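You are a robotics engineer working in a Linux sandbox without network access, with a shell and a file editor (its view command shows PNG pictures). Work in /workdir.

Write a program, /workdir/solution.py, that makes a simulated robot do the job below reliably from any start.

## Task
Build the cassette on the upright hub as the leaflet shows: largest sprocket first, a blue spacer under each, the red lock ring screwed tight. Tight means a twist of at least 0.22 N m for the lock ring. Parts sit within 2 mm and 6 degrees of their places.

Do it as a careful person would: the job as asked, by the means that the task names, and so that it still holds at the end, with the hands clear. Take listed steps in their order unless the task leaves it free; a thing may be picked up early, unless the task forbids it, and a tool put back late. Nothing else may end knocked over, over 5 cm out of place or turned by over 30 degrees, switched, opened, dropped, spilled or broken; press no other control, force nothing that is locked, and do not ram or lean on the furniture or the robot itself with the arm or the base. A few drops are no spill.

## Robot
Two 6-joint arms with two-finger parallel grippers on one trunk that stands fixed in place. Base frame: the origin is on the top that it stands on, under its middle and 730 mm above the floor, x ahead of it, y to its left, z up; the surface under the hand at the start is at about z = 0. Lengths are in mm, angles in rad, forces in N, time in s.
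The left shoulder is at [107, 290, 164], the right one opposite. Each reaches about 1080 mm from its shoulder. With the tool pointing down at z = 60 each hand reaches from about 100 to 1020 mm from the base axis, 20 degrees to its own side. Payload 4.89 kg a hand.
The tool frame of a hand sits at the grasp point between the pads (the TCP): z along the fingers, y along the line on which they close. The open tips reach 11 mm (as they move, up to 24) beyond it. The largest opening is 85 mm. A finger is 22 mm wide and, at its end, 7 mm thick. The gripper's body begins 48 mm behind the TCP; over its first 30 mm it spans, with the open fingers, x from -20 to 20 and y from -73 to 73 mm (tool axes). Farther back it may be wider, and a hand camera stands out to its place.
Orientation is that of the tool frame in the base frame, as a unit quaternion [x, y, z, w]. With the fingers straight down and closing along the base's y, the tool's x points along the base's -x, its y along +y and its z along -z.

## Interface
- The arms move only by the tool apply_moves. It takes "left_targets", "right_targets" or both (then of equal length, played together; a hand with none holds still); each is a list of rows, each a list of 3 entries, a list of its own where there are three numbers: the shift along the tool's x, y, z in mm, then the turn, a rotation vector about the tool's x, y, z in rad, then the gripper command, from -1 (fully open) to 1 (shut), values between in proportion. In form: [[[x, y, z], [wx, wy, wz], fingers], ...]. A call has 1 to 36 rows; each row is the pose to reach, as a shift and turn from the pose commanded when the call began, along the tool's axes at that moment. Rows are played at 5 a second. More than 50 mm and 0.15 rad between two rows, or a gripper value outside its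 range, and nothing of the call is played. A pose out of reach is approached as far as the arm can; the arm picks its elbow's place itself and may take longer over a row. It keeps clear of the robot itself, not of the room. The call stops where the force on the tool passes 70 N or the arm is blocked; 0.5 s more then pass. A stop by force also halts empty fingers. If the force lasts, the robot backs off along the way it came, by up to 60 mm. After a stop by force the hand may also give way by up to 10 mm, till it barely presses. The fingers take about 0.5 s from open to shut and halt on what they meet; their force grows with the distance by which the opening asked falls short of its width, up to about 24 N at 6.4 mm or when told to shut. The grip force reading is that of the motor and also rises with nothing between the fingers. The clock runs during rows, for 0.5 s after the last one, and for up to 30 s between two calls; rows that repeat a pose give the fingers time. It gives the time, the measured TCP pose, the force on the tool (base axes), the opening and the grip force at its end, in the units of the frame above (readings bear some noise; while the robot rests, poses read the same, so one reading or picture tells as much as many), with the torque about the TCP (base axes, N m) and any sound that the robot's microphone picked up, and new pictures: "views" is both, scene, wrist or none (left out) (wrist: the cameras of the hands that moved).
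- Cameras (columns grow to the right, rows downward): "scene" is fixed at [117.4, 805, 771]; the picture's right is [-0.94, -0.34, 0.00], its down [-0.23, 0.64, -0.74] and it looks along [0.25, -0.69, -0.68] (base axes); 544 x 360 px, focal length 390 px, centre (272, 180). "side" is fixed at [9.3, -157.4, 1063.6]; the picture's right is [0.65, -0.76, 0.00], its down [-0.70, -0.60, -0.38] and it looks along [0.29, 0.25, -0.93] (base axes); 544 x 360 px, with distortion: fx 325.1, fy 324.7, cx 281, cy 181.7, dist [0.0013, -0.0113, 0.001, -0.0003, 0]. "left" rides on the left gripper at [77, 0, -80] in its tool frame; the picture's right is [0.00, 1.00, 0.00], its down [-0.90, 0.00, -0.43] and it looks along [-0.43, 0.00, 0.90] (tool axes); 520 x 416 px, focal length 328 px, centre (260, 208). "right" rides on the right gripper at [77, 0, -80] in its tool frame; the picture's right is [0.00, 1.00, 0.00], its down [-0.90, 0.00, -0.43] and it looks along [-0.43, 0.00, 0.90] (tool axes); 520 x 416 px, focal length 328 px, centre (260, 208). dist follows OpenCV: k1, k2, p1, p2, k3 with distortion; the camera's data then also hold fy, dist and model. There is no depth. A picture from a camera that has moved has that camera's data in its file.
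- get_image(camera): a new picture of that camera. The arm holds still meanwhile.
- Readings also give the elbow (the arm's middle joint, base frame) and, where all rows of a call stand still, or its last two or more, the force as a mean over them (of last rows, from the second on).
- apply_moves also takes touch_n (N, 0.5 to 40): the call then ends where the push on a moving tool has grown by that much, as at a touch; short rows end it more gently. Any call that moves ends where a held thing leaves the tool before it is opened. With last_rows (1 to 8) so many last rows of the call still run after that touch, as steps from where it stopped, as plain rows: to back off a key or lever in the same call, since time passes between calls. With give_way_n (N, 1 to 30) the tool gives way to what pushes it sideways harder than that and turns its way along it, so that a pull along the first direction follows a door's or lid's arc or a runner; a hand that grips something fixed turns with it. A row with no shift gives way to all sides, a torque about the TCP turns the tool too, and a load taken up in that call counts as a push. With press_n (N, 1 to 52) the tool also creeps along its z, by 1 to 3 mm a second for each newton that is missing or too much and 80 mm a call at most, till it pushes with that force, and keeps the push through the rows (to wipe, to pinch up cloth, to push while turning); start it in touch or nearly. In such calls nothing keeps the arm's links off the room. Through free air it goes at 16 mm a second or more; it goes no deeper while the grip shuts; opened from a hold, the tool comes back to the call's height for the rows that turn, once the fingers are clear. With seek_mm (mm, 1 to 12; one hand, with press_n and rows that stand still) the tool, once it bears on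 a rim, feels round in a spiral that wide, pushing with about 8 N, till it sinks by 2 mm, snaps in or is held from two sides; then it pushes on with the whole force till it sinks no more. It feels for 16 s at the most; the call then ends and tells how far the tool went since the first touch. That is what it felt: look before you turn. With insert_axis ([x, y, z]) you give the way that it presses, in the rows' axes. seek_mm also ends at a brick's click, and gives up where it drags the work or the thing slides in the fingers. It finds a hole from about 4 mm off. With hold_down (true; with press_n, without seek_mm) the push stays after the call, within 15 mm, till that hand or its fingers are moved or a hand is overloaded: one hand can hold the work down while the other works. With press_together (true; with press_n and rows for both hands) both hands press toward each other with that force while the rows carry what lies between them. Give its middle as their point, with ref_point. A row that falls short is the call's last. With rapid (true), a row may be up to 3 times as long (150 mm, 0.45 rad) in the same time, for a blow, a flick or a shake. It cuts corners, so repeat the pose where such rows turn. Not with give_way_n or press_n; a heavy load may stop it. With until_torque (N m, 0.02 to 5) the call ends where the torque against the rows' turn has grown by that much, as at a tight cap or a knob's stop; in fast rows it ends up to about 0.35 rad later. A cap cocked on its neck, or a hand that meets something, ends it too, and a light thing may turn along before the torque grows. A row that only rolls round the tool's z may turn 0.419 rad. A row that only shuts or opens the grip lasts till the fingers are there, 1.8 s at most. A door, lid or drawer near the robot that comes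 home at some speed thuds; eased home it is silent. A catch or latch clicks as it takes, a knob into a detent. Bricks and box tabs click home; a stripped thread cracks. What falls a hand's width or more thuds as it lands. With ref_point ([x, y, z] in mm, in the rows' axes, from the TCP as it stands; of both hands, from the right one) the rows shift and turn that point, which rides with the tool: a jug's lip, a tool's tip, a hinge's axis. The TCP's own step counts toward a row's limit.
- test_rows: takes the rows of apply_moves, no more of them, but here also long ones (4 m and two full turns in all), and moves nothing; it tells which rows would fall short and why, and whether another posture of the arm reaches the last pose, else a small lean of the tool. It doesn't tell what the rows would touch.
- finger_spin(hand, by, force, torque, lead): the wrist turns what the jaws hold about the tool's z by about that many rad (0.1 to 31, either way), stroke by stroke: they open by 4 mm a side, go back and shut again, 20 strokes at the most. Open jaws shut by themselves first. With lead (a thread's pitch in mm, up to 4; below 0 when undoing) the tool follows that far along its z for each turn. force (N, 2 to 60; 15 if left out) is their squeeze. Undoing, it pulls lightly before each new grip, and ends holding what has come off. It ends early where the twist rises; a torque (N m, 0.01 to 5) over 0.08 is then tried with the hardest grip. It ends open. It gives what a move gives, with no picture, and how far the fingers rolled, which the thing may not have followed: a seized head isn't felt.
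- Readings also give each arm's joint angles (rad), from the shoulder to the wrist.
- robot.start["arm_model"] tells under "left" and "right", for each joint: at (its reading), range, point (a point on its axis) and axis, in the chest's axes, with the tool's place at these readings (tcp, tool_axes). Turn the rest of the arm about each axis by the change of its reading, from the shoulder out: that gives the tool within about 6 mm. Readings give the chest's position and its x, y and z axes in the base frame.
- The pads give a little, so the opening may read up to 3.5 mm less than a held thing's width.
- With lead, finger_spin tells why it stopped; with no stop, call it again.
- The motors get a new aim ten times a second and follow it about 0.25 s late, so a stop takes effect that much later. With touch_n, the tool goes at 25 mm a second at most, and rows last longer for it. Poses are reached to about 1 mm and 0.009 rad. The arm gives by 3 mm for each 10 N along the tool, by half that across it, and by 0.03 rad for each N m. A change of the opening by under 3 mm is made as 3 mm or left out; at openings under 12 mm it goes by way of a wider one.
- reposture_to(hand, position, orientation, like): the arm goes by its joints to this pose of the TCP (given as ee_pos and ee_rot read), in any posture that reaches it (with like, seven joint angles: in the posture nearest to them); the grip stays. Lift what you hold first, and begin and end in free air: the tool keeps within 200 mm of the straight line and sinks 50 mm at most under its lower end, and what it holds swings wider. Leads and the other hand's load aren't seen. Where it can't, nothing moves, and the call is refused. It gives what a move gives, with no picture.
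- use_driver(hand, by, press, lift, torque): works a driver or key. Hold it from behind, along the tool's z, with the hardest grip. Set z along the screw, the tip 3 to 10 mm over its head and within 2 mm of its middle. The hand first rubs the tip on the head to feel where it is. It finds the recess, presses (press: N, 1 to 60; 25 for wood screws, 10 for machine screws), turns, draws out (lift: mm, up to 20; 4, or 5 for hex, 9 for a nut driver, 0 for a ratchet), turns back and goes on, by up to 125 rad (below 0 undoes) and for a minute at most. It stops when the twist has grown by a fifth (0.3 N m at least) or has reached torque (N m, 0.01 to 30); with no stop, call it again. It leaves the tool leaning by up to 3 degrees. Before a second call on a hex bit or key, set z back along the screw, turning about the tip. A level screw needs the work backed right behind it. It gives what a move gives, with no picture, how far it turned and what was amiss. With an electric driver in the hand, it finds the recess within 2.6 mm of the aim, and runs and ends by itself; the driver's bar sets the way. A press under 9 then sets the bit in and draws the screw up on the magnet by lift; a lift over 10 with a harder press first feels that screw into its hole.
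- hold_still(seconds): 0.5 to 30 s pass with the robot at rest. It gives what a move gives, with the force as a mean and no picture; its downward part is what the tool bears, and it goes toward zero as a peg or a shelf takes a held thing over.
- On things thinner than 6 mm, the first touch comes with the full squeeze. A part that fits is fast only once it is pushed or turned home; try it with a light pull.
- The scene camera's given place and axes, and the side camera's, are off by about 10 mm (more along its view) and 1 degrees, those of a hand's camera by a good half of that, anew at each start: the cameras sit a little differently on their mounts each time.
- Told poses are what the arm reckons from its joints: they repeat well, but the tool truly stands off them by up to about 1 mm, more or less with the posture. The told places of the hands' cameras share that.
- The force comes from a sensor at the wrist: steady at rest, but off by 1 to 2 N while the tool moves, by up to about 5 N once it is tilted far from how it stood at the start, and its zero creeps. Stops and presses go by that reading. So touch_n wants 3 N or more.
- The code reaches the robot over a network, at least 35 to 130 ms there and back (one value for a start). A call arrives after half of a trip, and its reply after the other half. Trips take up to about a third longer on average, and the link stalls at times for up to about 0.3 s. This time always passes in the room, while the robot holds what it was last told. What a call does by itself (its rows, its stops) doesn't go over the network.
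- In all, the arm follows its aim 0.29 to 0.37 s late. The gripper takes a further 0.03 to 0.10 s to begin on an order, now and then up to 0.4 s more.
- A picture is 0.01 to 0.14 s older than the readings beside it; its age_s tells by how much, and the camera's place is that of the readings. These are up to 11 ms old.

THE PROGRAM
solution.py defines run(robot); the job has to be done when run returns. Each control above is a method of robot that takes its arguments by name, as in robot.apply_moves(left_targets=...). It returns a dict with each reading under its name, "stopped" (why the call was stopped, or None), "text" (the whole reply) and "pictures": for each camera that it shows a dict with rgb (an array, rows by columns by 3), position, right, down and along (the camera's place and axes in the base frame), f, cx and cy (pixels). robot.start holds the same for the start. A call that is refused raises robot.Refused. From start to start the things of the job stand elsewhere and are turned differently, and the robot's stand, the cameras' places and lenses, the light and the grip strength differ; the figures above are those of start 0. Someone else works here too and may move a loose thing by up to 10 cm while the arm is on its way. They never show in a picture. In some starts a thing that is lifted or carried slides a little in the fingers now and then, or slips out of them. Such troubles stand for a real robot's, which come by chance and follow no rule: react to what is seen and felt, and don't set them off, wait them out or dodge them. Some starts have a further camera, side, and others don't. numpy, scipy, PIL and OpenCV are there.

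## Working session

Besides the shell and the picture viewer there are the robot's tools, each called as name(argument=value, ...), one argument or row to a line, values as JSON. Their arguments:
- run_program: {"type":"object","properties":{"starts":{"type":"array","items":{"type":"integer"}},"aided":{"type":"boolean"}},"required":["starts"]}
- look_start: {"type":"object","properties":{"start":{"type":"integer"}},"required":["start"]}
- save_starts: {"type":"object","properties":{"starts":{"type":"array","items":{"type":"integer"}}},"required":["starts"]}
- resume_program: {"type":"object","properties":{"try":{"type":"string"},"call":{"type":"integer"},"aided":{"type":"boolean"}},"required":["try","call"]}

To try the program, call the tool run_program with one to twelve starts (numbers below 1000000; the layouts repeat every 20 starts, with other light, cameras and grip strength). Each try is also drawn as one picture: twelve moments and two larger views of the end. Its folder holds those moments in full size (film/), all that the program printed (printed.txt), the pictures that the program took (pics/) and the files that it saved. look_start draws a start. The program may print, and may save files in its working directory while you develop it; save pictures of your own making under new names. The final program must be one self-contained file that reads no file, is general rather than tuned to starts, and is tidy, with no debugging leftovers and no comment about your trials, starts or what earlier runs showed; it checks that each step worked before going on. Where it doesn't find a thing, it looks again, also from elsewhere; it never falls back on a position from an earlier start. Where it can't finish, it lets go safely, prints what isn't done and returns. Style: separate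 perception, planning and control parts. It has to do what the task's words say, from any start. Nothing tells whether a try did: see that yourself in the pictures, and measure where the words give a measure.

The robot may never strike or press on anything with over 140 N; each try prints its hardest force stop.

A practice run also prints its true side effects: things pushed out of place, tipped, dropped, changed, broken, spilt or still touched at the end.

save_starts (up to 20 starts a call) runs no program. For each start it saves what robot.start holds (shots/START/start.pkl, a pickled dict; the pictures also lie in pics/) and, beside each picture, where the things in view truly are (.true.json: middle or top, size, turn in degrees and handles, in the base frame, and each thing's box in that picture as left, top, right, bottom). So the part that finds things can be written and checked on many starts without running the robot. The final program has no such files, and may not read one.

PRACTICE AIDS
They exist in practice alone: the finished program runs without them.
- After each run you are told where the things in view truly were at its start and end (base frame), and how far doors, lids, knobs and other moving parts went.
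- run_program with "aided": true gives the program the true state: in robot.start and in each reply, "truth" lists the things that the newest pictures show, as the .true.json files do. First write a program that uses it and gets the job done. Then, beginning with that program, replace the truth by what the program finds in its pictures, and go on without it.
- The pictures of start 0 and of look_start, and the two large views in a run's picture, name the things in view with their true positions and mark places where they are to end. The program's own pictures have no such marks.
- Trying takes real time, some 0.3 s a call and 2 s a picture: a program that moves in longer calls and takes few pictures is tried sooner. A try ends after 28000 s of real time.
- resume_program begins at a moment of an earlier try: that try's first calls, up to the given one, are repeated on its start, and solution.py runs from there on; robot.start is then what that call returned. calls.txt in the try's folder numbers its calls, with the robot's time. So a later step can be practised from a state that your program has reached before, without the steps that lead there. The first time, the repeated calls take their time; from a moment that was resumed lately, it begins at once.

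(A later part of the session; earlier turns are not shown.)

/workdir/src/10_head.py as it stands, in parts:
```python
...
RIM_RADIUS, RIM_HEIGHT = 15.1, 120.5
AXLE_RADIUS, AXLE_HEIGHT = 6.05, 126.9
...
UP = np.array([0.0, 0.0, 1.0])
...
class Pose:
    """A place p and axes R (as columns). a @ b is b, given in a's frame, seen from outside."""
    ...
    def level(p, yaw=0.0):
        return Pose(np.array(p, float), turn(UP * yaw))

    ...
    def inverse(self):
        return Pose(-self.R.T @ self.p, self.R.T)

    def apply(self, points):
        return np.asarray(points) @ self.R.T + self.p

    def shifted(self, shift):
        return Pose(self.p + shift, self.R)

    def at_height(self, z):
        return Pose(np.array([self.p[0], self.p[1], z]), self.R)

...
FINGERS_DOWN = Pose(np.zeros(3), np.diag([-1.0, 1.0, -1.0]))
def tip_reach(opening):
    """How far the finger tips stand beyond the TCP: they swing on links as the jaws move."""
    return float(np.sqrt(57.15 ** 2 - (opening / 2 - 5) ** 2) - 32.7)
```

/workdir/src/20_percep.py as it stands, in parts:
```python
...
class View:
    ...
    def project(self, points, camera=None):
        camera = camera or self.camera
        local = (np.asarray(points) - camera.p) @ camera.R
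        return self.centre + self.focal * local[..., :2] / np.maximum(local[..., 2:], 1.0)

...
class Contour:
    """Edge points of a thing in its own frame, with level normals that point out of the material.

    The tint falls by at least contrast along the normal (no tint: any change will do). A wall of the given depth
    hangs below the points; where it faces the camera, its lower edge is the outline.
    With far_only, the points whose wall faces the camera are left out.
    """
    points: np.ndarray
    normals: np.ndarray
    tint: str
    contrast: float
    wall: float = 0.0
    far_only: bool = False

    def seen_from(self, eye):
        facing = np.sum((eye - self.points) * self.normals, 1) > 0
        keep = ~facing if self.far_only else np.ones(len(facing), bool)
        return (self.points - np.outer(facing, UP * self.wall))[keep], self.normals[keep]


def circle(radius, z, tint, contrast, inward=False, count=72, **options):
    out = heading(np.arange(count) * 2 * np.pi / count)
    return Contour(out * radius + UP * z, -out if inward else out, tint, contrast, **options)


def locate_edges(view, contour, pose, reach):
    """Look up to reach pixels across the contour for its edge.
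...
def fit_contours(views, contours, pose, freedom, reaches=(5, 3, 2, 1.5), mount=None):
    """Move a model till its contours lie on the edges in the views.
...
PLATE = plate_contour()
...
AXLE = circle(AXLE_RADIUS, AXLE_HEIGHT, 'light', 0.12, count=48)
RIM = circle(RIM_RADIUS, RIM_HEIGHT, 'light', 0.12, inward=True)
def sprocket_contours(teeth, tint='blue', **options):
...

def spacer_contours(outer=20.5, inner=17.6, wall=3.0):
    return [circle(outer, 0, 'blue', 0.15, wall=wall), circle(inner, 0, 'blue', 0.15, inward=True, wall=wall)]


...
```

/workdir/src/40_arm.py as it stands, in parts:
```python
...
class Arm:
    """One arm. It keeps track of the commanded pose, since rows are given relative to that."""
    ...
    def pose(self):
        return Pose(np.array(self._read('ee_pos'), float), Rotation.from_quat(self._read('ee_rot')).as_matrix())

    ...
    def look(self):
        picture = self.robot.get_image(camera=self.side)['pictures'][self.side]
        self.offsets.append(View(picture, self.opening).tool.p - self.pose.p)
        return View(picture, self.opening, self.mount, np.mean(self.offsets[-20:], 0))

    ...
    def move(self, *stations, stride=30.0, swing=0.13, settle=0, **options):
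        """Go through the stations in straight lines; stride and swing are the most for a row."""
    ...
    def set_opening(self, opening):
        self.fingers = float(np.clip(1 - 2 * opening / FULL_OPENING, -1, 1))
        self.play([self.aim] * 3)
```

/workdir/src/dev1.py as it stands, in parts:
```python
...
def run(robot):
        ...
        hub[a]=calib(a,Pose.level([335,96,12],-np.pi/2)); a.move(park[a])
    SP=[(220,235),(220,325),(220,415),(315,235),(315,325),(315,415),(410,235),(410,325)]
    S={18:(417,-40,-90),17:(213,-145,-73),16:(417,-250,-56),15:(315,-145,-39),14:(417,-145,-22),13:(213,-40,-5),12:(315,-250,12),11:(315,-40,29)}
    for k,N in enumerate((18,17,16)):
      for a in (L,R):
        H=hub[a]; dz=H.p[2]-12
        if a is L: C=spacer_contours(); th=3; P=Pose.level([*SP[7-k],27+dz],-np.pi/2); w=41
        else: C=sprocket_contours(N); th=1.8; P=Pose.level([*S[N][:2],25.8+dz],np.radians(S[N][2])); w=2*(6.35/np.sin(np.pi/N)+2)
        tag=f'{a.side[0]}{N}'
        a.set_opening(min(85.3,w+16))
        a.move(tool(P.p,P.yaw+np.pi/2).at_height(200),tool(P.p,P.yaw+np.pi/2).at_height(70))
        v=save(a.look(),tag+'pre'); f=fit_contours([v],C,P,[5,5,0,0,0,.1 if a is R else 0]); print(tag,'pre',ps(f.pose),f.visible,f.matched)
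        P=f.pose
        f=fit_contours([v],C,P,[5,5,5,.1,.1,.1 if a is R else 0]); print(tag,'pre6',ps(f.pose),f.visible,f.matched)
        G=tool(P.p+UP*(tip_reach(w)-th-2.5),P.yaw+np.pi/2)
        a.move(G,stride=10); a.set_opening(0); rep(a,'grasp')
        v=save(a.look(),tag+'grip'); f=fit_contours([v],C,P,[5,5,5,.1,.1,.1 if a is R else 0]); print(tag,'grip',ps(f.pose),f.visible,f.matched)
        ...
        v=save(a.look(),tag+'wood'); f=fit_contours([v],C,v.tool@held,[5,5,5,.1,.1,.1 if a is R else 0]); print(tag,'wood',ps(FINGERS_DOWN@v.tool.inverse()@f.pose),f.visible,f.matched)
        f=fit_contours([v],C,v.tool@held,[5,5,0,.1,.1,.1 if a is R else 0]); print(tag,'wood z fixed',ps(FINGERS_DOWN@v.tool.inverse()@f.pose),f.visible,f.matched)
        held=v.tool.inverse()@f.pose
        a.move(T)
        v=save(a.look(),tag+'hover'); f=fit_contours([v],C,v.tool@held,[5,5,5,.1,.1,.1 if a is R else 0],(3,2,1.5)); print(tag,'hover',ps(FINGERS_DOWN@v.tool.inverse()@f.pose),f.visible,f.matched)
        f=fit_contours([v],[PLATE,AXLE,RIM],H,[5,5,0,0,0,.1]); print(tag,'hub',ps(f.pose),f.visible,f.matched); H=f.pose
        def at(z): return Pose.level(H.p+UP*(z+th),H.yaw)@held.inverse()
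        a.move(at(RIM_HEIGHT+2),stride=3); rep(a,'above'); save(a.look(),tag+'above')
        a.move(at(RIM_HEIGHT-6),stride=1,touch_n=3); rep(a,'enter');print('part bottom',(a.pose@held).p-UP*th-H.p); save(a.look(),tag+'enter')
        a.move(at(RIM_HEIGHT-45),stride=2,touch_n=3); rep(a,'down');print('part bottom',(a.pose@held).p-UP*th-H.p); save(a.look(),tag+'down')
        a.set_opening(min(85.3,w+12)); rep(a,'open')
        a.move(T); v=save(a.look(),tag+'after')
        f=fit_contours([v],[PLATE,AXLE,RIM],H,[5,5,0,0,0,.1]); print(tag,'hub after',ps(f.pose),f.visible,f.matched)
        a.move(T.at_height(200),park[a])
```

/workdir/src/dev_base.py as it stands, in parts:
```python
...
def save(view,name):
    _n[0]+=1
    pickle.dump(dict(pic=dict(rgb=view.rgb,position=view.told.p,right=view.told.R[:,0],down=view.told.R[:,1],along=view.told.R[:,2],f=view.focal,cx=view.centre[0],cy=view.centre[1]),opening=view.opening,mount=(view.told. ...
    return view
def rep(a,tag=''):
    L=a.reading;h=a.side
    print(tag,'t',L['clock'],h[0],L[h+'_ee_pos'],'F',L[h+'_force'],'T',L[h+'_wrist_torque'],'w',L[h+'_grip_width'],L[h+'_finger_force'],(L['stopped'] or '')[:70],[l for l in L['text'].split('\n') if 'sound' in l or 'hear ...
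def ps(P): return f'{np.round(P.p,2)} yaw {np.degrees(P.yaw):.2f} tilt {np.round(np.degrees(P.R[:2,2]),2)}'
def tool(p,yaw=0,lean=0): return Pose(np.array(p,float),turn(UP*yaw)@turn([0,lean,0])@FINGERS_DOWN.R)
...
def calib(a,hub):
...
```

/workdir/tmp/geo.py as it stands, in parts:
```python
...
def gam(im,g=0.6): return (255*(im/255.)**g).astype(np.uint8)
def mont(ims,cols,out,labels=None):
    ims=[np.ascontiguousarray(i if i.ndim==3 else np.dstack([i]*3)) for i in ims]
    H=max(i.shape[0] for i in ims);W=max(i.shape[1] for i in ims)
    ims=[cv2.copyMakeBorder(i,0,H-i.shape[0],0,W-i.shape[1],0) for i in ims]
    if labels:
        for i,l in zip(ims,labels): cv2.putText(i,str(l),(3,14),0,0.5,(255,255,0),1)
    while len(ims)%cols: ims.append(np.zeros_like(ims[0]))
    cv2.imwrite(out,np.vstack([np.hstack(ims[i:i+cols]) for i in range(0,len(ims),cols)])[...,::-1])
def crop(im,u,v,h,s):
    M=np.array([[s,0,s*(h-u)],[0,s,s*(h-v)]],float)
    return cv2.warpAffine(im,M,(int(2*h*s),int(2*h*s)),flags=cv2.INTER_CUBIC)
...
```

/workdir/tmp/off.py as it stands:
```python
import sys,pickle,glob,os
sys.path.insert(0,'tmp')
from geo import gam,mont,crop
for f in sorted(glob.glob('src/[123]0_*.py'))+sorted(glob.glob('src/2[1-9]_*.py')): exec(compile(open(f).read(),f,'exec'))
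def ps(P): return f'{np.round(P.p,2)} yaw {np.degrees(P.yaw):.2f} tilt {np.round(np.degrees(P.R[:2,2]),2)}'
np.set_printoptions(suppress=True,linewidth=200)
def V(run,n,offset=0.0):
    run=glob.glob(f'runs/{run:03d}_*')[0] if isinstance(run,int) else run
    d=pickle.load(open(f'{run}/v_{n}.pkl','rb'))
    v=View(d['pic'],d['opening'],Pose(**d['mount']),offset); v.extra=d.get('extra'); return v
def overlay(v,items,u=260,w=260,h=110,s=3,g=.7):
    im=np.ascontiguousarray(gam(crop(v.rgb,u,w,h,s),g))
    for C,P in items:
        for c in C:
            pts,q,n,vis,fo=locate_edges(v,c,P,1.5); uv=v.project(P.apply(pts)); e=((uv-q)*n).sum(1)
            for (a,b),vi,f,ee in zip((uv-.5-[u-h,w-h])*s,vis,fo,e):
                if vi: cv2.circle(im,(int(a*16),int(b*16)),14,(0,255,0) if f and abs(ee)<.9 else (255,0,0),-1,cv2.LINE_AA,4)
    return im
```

View /workdir/tmp/a.png

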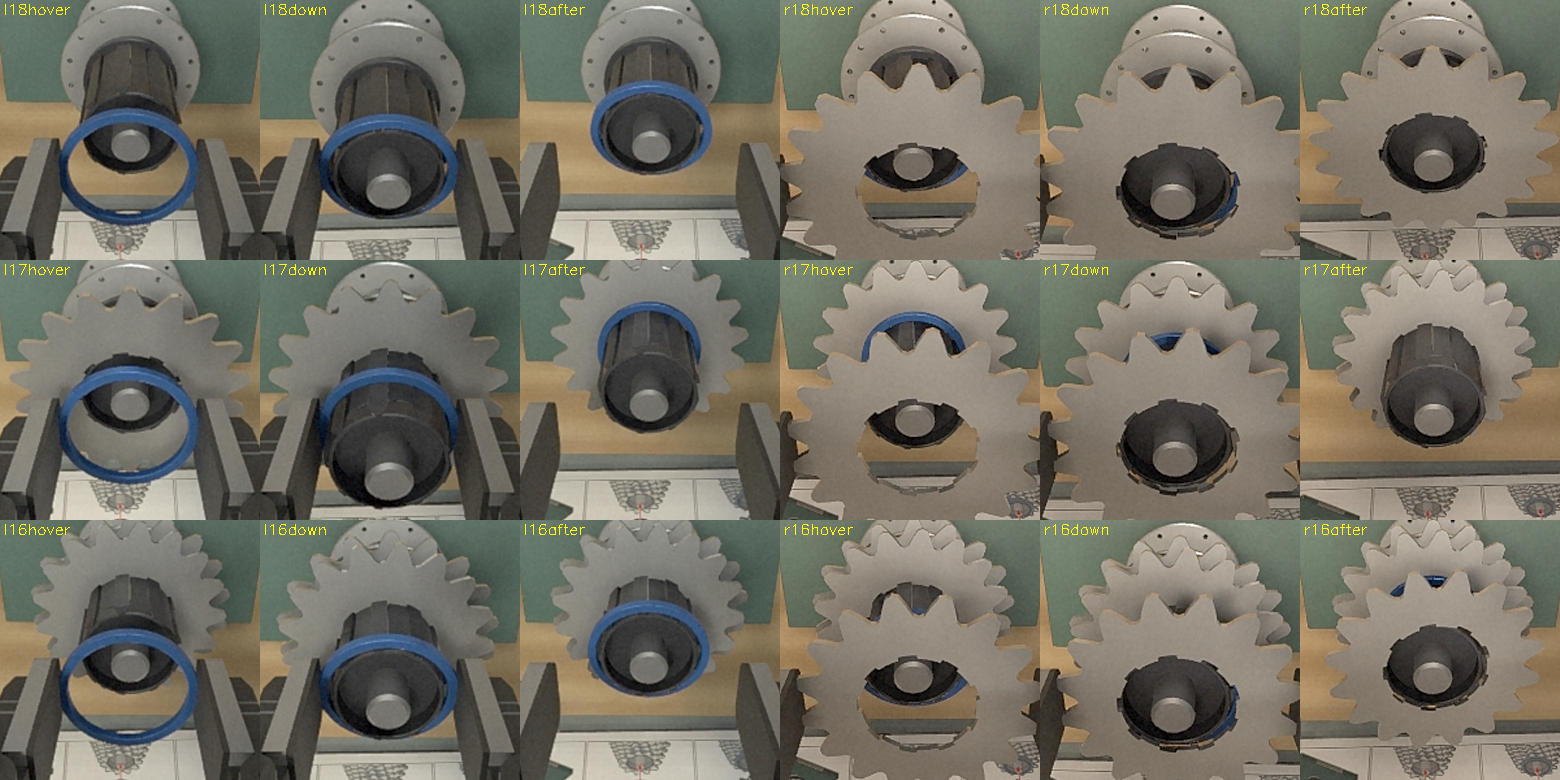

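```bash
cd /workdir; cat > tmp/t.py <<'E'
exec(open('tmp/off.py').read())
ims=[gam(crop(V(6,'l18down').rgb,260,275,65,6),.55),gam(crop(V(6,'l17down').rgb,260,285,65,6),.55)]
mont(ims,2,'tmp/a.png')
E
python3 tmp/t.py
```

```text
(no output)
```

View /workdir/tmp/a.png

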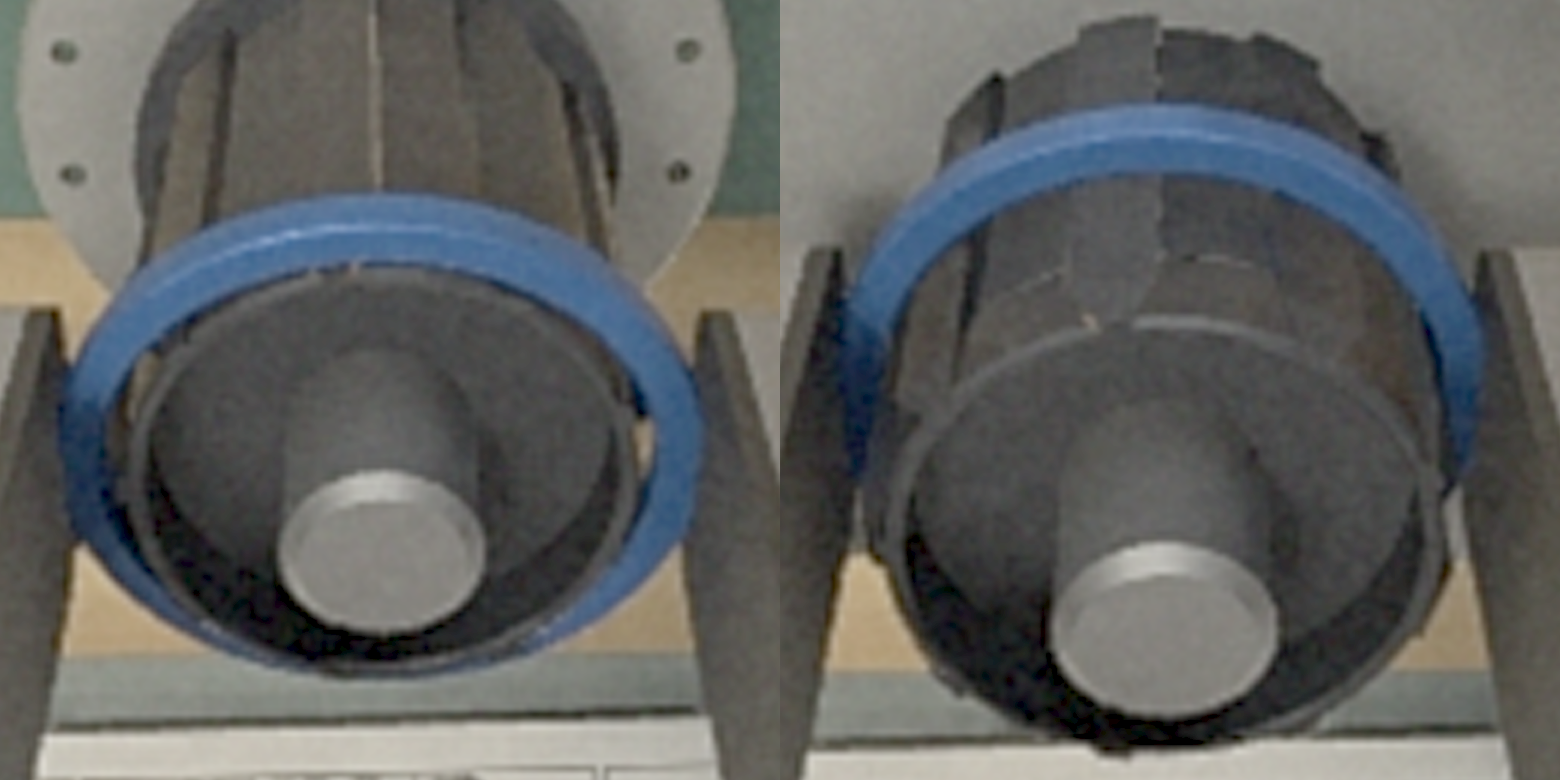

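```bash
cd /workdir; python3 - <<'E'
s=open('src/20_percep.py').read()
old=s[s.index("    points: np.ndarray\n    normals: np.ndarray"):s.index("def circle(")]
new='''    points: np.ndarray
    normals: np.ndarray
    tint: str
    contrast: float
    wall: float = 0.0
    rounding: float = 0.0
    far_only: bool = False

    def seen_from(self, eye):
        sight = eye - self.points
        slope = np.arctan2(np.sum(sight * self.normals, 1), sight[:, 2])
        facing = slope > 0
        drop = np.where(facing, self.wall - self.rounding, self.rounding) + self.rounding * np.sin(slope)
        points = self.points - np.outer(drop, UP) - self.normals * (self.rounding * (1 - np.cos(slope)))[:, None]
        keep = ~facing if self.far_only else np.ones(len(facing), bool)
        return points[keep], self.normals[keep]


'''
s=s.replace(old,new)
s=s.replace('''def spacer_contours(outer=20.5, inner=17.6, wall=3.0):
    return [circle(outer, 0, 'blue', 0.15, wall=wall), circle(inner, 0, 'blue', 0.15, inward=True, wall=wall)]''','''def spacer_contours(outer=20.5, inner=17.6, wall=3.0, rounding=0.0):
    return [circle(outer, 0, 'blue', 0.15, wall=wall, rounding=rounding),
            circle(inner, 0, 'blue', 0.15, inward=True, wall=wall, rounding=rounding)]''')
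open('src/20_percep.py','w').write(s)
E
cat > tmp/sp2.py <<'E'
exec(open('tmp/off.py').read())
off=np.array([-.25,-.55,.7])
# held views (free pose each) and post views (xy free, z common)
obs=[(V(6,'l18pre',off),(410,325)),(V(6,'l17pre',off),(410,235)),(V(6,'l16pre',off),(315,415))]
held=[V(6,n,off) for n in ('l18wood','l17wood','l16wood')]
def res(q,show=False):
    C=spacer_contours(*q); tot=[]
    for v,xy in obs:
        f=fit_contours([v],C,Pose.level([*xy,27.2]),[5,5,5,.1,.1,0],(3,2,1.5))
        if show: print(ps(f.pose),f.visible,f.matched)
        for c in C:
            pts,qq,n,vis,fo=locate_edges(v,c,f.pose,1.5); e=((qq-v.project(f.pose.apply(pts)))*n).sum(1)
            tot.append(e[fo]); 
            if show: e[~fo]=np.nan; print('   ',np.round(np.nanmedian(np.roll(e,3).reshape(12,6),1),1))
    for v in held:
        f=fit_contours([v],C,Pose.level(v.tool.p+[0,0,-17.7]),[5,5,5,.1,.1,0],(3,2,1.5))
        if show: print(ps(FINGERS_DOWN@v.tool.inverse()@f.pose),f.visible,f.matched)
        for c in C:
            pts,qq,n,vis,fo=locate_edges(v,c,f.pose,1.5); e=((qq-v.project(f.pose.apply(pts)))*n).sum(1)
            tot.append(e[fo]); 
            if show: e[~fo]=np.nan; print('   ',np.round(np.nanmedian(np.roll(e,3).reshape(12,6),1),1))
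    e=np.concatenate(tot); return np.mean(np.minimum(np.abs(e),.8)),len(e)
import warnings; warnings.simplefilter('ignore')
for q in [(20.5,17.6,3,0),(20.5,17.6,3,.5),(20.5,17.6,3,.8),(20.5,17.7,3,.8),(20.5,17.5,3,.8),(20.5,17.6,3,1.1),(20.5,17.7,3,1.1),(20.5,17.7,2.6,.6),(20.5,17.8,3,.8)]:
    print(q,res(q))
res((20.5,17.6,3,.8),True)
E
python3 tmp/sp2.py
```

```text
(20.5, 17.6, 3, 0) (np.float64(0.33088316188414996), 743)
(20.5, 17.6, 3, 0.5) (np.float64(0.2843594040986685), 757)
(20.5, 17.6, 3, 0.8) (np.float64(0.3563796555501852), 757)
(20.5, 17.7, 3, 0.8) (np.float64(0.38251373899855995), 755)
(20.5, 17.5, 3, 0.8) (np.float64(0.3185940071128804), 752)
(20.5, 17.6, 3, 1.1) (np.float64(0.40395048939325606), 756)
(20.5, 17.7, 3, 1.1) (np.float64(0.410937604951067), 750)
(20.5, 17.7, 2.6, 0.6) (np.float64(0.39362173621959434), 754)
(20.5, 17.8, 3, 0.8) (np.float64(0.4076973898128477), 752)
[409.84 325.22  26.84] yaw 0.00 tilt [-0.46  0.07] [72 72] [71 59]
    [ 0.4  0.2  0.2  0.3 -0.2  0.   0.5  0.3 -0.2 -0.   0.3  0.4]
    [ 0.9  1.2  0.8  0.   0.1  0.   0.1  0.   0.1 -0.2  0.8  1. ]
[409.66 235.21  27.37] yaw 0.00 tilt [-0.09  0.18] [72 72] [71 52]
    [ 0.4  0.3  0.   0.3 -0.2  0.3  0.4  0.3 -0.4 -0.1  0.3  0.3]
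    [ 0.8  1.   0.6  0.1  0.3  0.1  0.3  0.2  0.1 -0.   0.8  0.8]
[314.92 415.29  27.09] yaw 0.00 tilt [0.63 0.33] [72 72] [69 65]
    [ 0.1  0.2  0.2  0.1 -0.2 -0.1  0.5  0.4 -0.2 -0.1 -0.   0.2]
    [ 0.2  0.8  0.8  0.1 -0.  -0.4 -0.2  0.1 -0.1 -0.3  0.4  0.4]
[  0.08  -0.02 -17.72] yaw -0.31 tilt [ 0.38 -0.15] [54 72] [34 58]
    [ 0.4  0.2  0.3  nan -0.8 -1.3  nan  0.4 -0.9  nan  0.1  0.2]
    [ 0.2  0.5  0.4 -1.3  0.1 -0.2  0.   0.1  0.2 -0.4  0.7  0.2]
[ -0.79  -0.03 -17.39] yaw -0.16 tilt [ 0.59 -0.44] [53 72] [31 64]
    [ 0.4  0.3  0.2  nan -0.8 -1.5  1.3  0.6 -1.3  nan  0.1  0.2]
    [ 0.1  0.3  0.7 -1.1  0.1 -0.1  0.1  0.1  0.3 -0.6  0.5  0.2]
[  0.48  -0.05 -18.12] yaw -0.14 tilt [ 0.18 -0.67] [54 72] [34 55]
    [ 0.2  0.6  0.2  nan -0.6 -1.2  0.9  0.6 -0.6  nan -0.   0.2]
    [ 0.5  0.5  0.6 -0.1 -0.  -0.2 -0.   0.1  0.3 -0.7  0.4  0.3]
```

```bash
cd /workdir; sed -i 's/def spacer_contours(outer=20.5, inner=17.6, wall=3.0, rounding=0.0)/def spacer_contours(outer=20.5, inner=17.55, wall=3.0, rounding=0.55)/' src/20_percep.py
cat > src/dev3.py <<'E'
def run(robot):
    L,R=Arm(robot,'left'),Arm(robot,'right')
    park={L:tool([330,330,220]),R:tool([330,-160,220])}
    for a in (L,R): a.move(park[a].at_height(330),park[a])
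    hub={}
    for a in (R,L):
        hub[a]=calib(a,Pose.level([335,96,12],-np.pi/2)); a.move(park[a])
    SP=[(220,235),(220,325),(220,415),(315,235),(315,325),(315,415),(410,235),(410,325)]
    S={18:(417,-40,-90),17:(213,-145,-73),16:(417,-250,-56),15:(315,-145,-39),14:(417,-145,-22),13:(213,-40,-5),12:(315,-250,12),11:(315,-40,29)}
    for k,N in enumerate((18,)):
      for a in (L,R):
        H=hub[a]; dz=H.p[2]-12
        if a is L: C=CH=spacer_contours(); th=3; P=Pose.level([*SP[7-k],27+dz],-np.pi/2); w=41
        else: C=sprocket_contours(N); CH=sprocket_contours(N,None,far_only=True); th=1.8; P=Pose.level([*S[N][:2],25.8+dz],np.radians(S[N][2])); w=2*(6.35/np.sin(np.pi/N)+2)
        tag=f'{a.side[0]}{N}'; fr=.1 if a is R else 0
        a.set_opening(min(85.3,w+16))
        a.move(tool(P.p,P.yaw+np.pi/2).at_height(200),tool(P.p,P.yaw+np.pi/2).at_height(60))
        v=save(a.look(),tag+'pre'); f=fit_contours([v],C,P,[5,5,1,0,0,fr]); print(tag,'pre',ps(f.pose),f.visible,f.matched)
        P=f.pose
        G=tool(P.p+UP*(tip_reach(w)-th-2.5),P.yaw+np.pi/2)
        a.move(G.shifted(UP*3),stride=10); a.move(G); a.set_opening(0); rep(a,'grasp')
        v=save(a.look(),tag+'grip'); f=fit_contours([v],C,P,[5,5,5,.1,.1,fr]); print(tag,'grip',ps(f.pose),f.visible,f.matched)
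        held=v.tool.inverse()@P
        print('held',ps(FINGERS_DOWN@held))
        a.move(G.shifted(UP*10),stride=4); rep(a,'lift')
        T=tool(H.p+UP*(AXLE_HEIGHT+8+tip_reach(w)),H.yaw+np.pi/2)
        a.move(G.at_height(T.p[2]),T.shifted([-100,0,0])); rep(a,'carry')
        def inhand(name):
            v=save(a.look(),tag+name); f=fit_contours([v],C if name=='wood' else CH,v.tool@held,[3,3,1,.1,.1,fr],(3,2,1.5)); print(tag,name,ps(FINGERS_DOWN@v.tool.inverse()@f.pose),f.visible,f.matched)
            return v,v.tool.inverse()@f.pose
        v,held=inhand('wood')
        a.move(T)
        v,_=inhand('hover')
        f=fit_contours([v],[PLATE,AXLE,RIM],H,[5,5,0,0,0,.1]); print(tag,'hub',ps(f.pose),f.visible,f.matched); H=f.pose
        def at(z,dx=0,dy=0): return Pose.level(H.p+[dx,dy,z+th],H.yaw)@held.inverse()
        def st(name):
            print('  ',name,'part bottom',np.round((a.pose@held).p-UP*th-H.p,2),'F',a.force,a.reading[a.side+'_wrist_torque'],(a.reading['stopped'] or '')[:30])
        for j,(dx,dy) in enumerate([(0,0),(.6,0),(-.6,0),(0,.6),(0,-.6),(1.1,0),(0,1.1),(0,0)]):
            print('offset',dx,dy)
            a.move(at(RIM_HEIGHT+5,dx,dy),stride=5); a.move(at(RIM_HEIGHT+2,dx,dy),stride=3); st('above')
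            for z in (-1,-3,-5,-7,-10):
                s=a.move(at(RIM_HEIGHT+z,dx,dy),stride=1,touch_n=8); st(z)
                if s: break
            a.move(a.aim.shifted(UP*16),stride=3)
            v,_=inhand(f'try{j}')
            f=fit_contours([v],[PLATE,AXLE,RIM],H,[5,5,0,0,0,.1]); print(tag,'hub',ps(f.pose),f.visible,f.matched)
        a.move(at(RIM_HEIGHT+2),stride=3)
        a.move(at(RIM_HEIGHT-45),stride=2,touch_n=8); st('down'); save(a.look(),tag+'down')
        a.set_opening(min(85.3,w+12)); rep(a,'open')
        a.move(T); v=save(a.look(),tag+'after')
        f=fit_contours([v],[PLATE,AXLE,RIM],H,[5,5,0,0,0,.1]); print(tag,'hub after',ps(f.pose),f.visible,f.matched)
        a.move(T.at_height(200),park[a])
E
cat src/10_head.py src/20_percep.py src/40_arm.py src/dev_base.py src/dev3.py > solution.py
```

```text
(no output)
```

run_program(
  starts=[0],
  aided=true,
)

```text
start 0: the program ran to its end; ended at 263 s after 202 calls; force stops 0; side effects: none; picture: runs/008_start0/film.png
truly, at the start (base frame, mm): cassette spacer middle [220.0, 235.0, 26.0], turned -90.0 degrees; eighteen tooth sprocket middle [417.0, -40.0, 25.0], turned -90.0 degrees; cassette spacer middle [220.0, 325.0, 26.0], turned -90.0 degrees; seventeen tooth sprocket middle [213.0, -145.0, 25.0], turned -73.0 degrees; cassette spacer middle [220.0, 415.0, 26.0], turned -90.0 degrees; sixteen tooth sprocket middle [417.0, -250.0, 25.0], turned -56.0 degrees; cassette spacer middle [315.0, 235.0, 26.0], turned -90.0 degrees; fifteen tooth sprocket middle [315.0, -145.0, 25.0], turned -39.0 degrees; cassette spacer middle [315.0, 325.0, 26.0], turned -90.0 degrees; fourteen tooth sprocket middle [417.0, -145.0, 25.0], turned -22.0 degrees; cassette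 spacer middle [315.0, 415.0, 26.0], turned -90.0 degrees; thirteen tooth sprocket middle [213.0, -40.0, 25.0], turned -5.0 degrees; cassette spacer middle [410.0, 235.0, 26.0], turned -90.0 degrees; twelve tooth sprocket middle [315.0, -250.0, 25.0], turned 12.0 degrees; cassette spacer middle [410.0, 325.0, 26.0], turned -90.0 degrees; eleven tooth sprocket middle [315.0, -40.0, 25.0], turned 29.0 degrees
truly, at the end (base frame, mm): cassette spacer middle [220.0, 235.0, 26.0], turned -90.0 degrees; eighteen tooth sprocket middle [334.0, 95.0, 100.0], turned -90.0 degrees; cassette spacer middle [220.0, 325.0, 26.0], turned -90.0 degrees; seventeen tooth sprocket middle [213.0, -145.0, 25.0], turned -73.0 degrees; cassette spacer middle [220.0, 415.0, 26.0], turned -90.0 degrees; sixteen tooth sprocket middle [417.0, -250.0, 25.0], turned -56.0 degrees; cassette spacer middle [315.0, 235.0, 26.0], turned -90.0 degrees; fifteen tooth sprocket middle [315.0, -145.0, 25.0], turned -39.0 degrees; cassette spacer middle [315.0, 325.0, 26.0], turned -90.0 degrees; fourteen tooth sprocket middle [417.0, -145.0, 25.0], turned -22.0 degrees; cassette spacer middle [315.0, 415.0, 26.0], turned -90.0 degrees; thirteen tooth sprocket middle [213.0, -40.0, 25.0], turned -5.0 degrees; cassette spacer middle [410.0, 235.0, 26.0], turned -90.0 degrees; twelve tooth sprocket middle [315.0, -250.0, 25.0], turned 12.0 degrees; cassette spacer middle [334.0, 96.0, 98.0], turned -89.0 degrees; eleven tooth sprocket middle [315.0, -40.0, 25.0], turned 29.0 degrees
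0.29 114.61] F [-0.3  2.8 -0.8] [0.04, 0.03, -0.02] 
   -10 part bottom [ 1.0000e-01 -1.9000e-01  1.1031e+02] F [1.1 3.1 0.6] [0.13, 0.02, -0.03] 
r18 try4 [ 0.19 -0.04 -9.03] yaw -90.01 tilt [-0.14 -0.16] [94 28] [89 28]
r18 hub [333.86  94.96  12.49] yaw -89.96 tilt [0. 0.] [120  48  72] [61 48 27]
offset 1.1 0
   above part bottom [  1.1   -0.33 123.01] F [-0.7  0.1 -1.1] [-0.02, -0.12, -0.02] 
   -1 part bottom [  0.84  -0.33 120.81] F [ 0.1 -0.8  1.8] [-0.02, 0.13, 0.01] 
   -3 part bottom [  1.49  -0.24 119.41] F [-0.4 -0.8  0. ] [0.07, -0.02, -0.01] stopped in row 4 (right hand):
r18 try5 [ 0.09  0.03 -8.13] yaw -89.70 tilt [ 4.57 -0.76] [92 28] [47 28]
r18 hub [333.69  94.93  12.49] yaw -89.84 tilt [0. 0.] [120  48  72] [61 42 14]
offset 0 1.1
   above part bottom [  0.38   1.08 122.71] F [-0.2 -0.1 -0.1] [0.01, -0.06, -0.02] 
   -1 part bottom [-1.2000e-01  2.6000e-01  1.2021e+02] F [ 2.1 -1.4  0. ] [-0.04, -0.05, -0.01] 
   -3 part bottom [-4.0000e-02  2.3000e-01  1.1691e+02] F [ 3.1 -2.4  0.4] [-0.09, 0.05, 0.0] 
   -5 part bottom [9.0000e-02 4.4000e-01 1.1601e+02] F [ 2.9 -6.7  2. ] [-0.13, 0.02, -0.02] 
   -7 part bottom [8.0000e-02 3.6000e-01 1.1471e+02] F [  2.7 -10.    6. ] [-0.14, -0.1, -0.02] 
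   -10 part bottom [4.0000e-02 4.6000e-01 1.0931e+02] F [  0.2 -11.    3.7] [-0.18, -0.06, -0.01] 
r18 try6 [ 0.12 -0.1  -7.91] yaw -90.44 tilt [3.35 0.09] [92 28] [55 28]
r18 hub [333.48  95.26  12.49] yaw -90.00 tilt [0. 0.] [120  48  72] [60 48 32]
offset 0 0
   above part bottom [-7.2000e-01 -2.0000e-02  1.2241e+02] F [-0.2 -0.2 -0.5] [0.01, -0.04, 0.0] 
   -1 part bottom [  0.24   0.45 119.21] F [-0.4  0.1 -0.5] [-0.01, -0.05, -0.03] 
   -3 part bottom [-2.0000e-02  1.1000e-01  1.1911e+02] F [0.9 3.8 1.2] [0.0, 0.06, -0.03] 
   -5 part bottom [-9.0000e-02  1.8000e-01  1.1441e+02] F [-1.1  3.1  0.5] [0.08, 0.0, -0.02] 
   -7 part bottom [-7.0000e-02  1.8000e-01  1.1421e+02] F [-0.8  3.   0.3] [0.09, 0.04, -0.02] 
   -10 part bottom [-1.7000e-01  8.0000e-02  1.1031e+02] F [-0.7  3.4  0.7] [0.0, 0.08, -0.02] 
r18 try7 [ 0.92 -0.28 -9.18] yaw -90.01 tilt [ 2.1  -0.35] [94 28] [34 10]
r18 hub [333.48  95.42  12.49] yaw -89.99 tilt [0. 0.] [120  48  72] [57 48 33]
   down part bottom [-0.    0.48 85.71] F [-0.3  0.2  0.8] [-0.03, -0.05, -0.01] stopped in row 22 (right hand)
open t 259.1 r [333.8, 95.6, 109.0] F [-0.6, 0.3, -0.1] T [-0.03, -0.08, 0.0] w 85.3 0.1  []
r18 hub after [333.59  95.29  12.49] yaw -90.05 tilt [0. 0.] [120  48  72] [61 48 61]
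```

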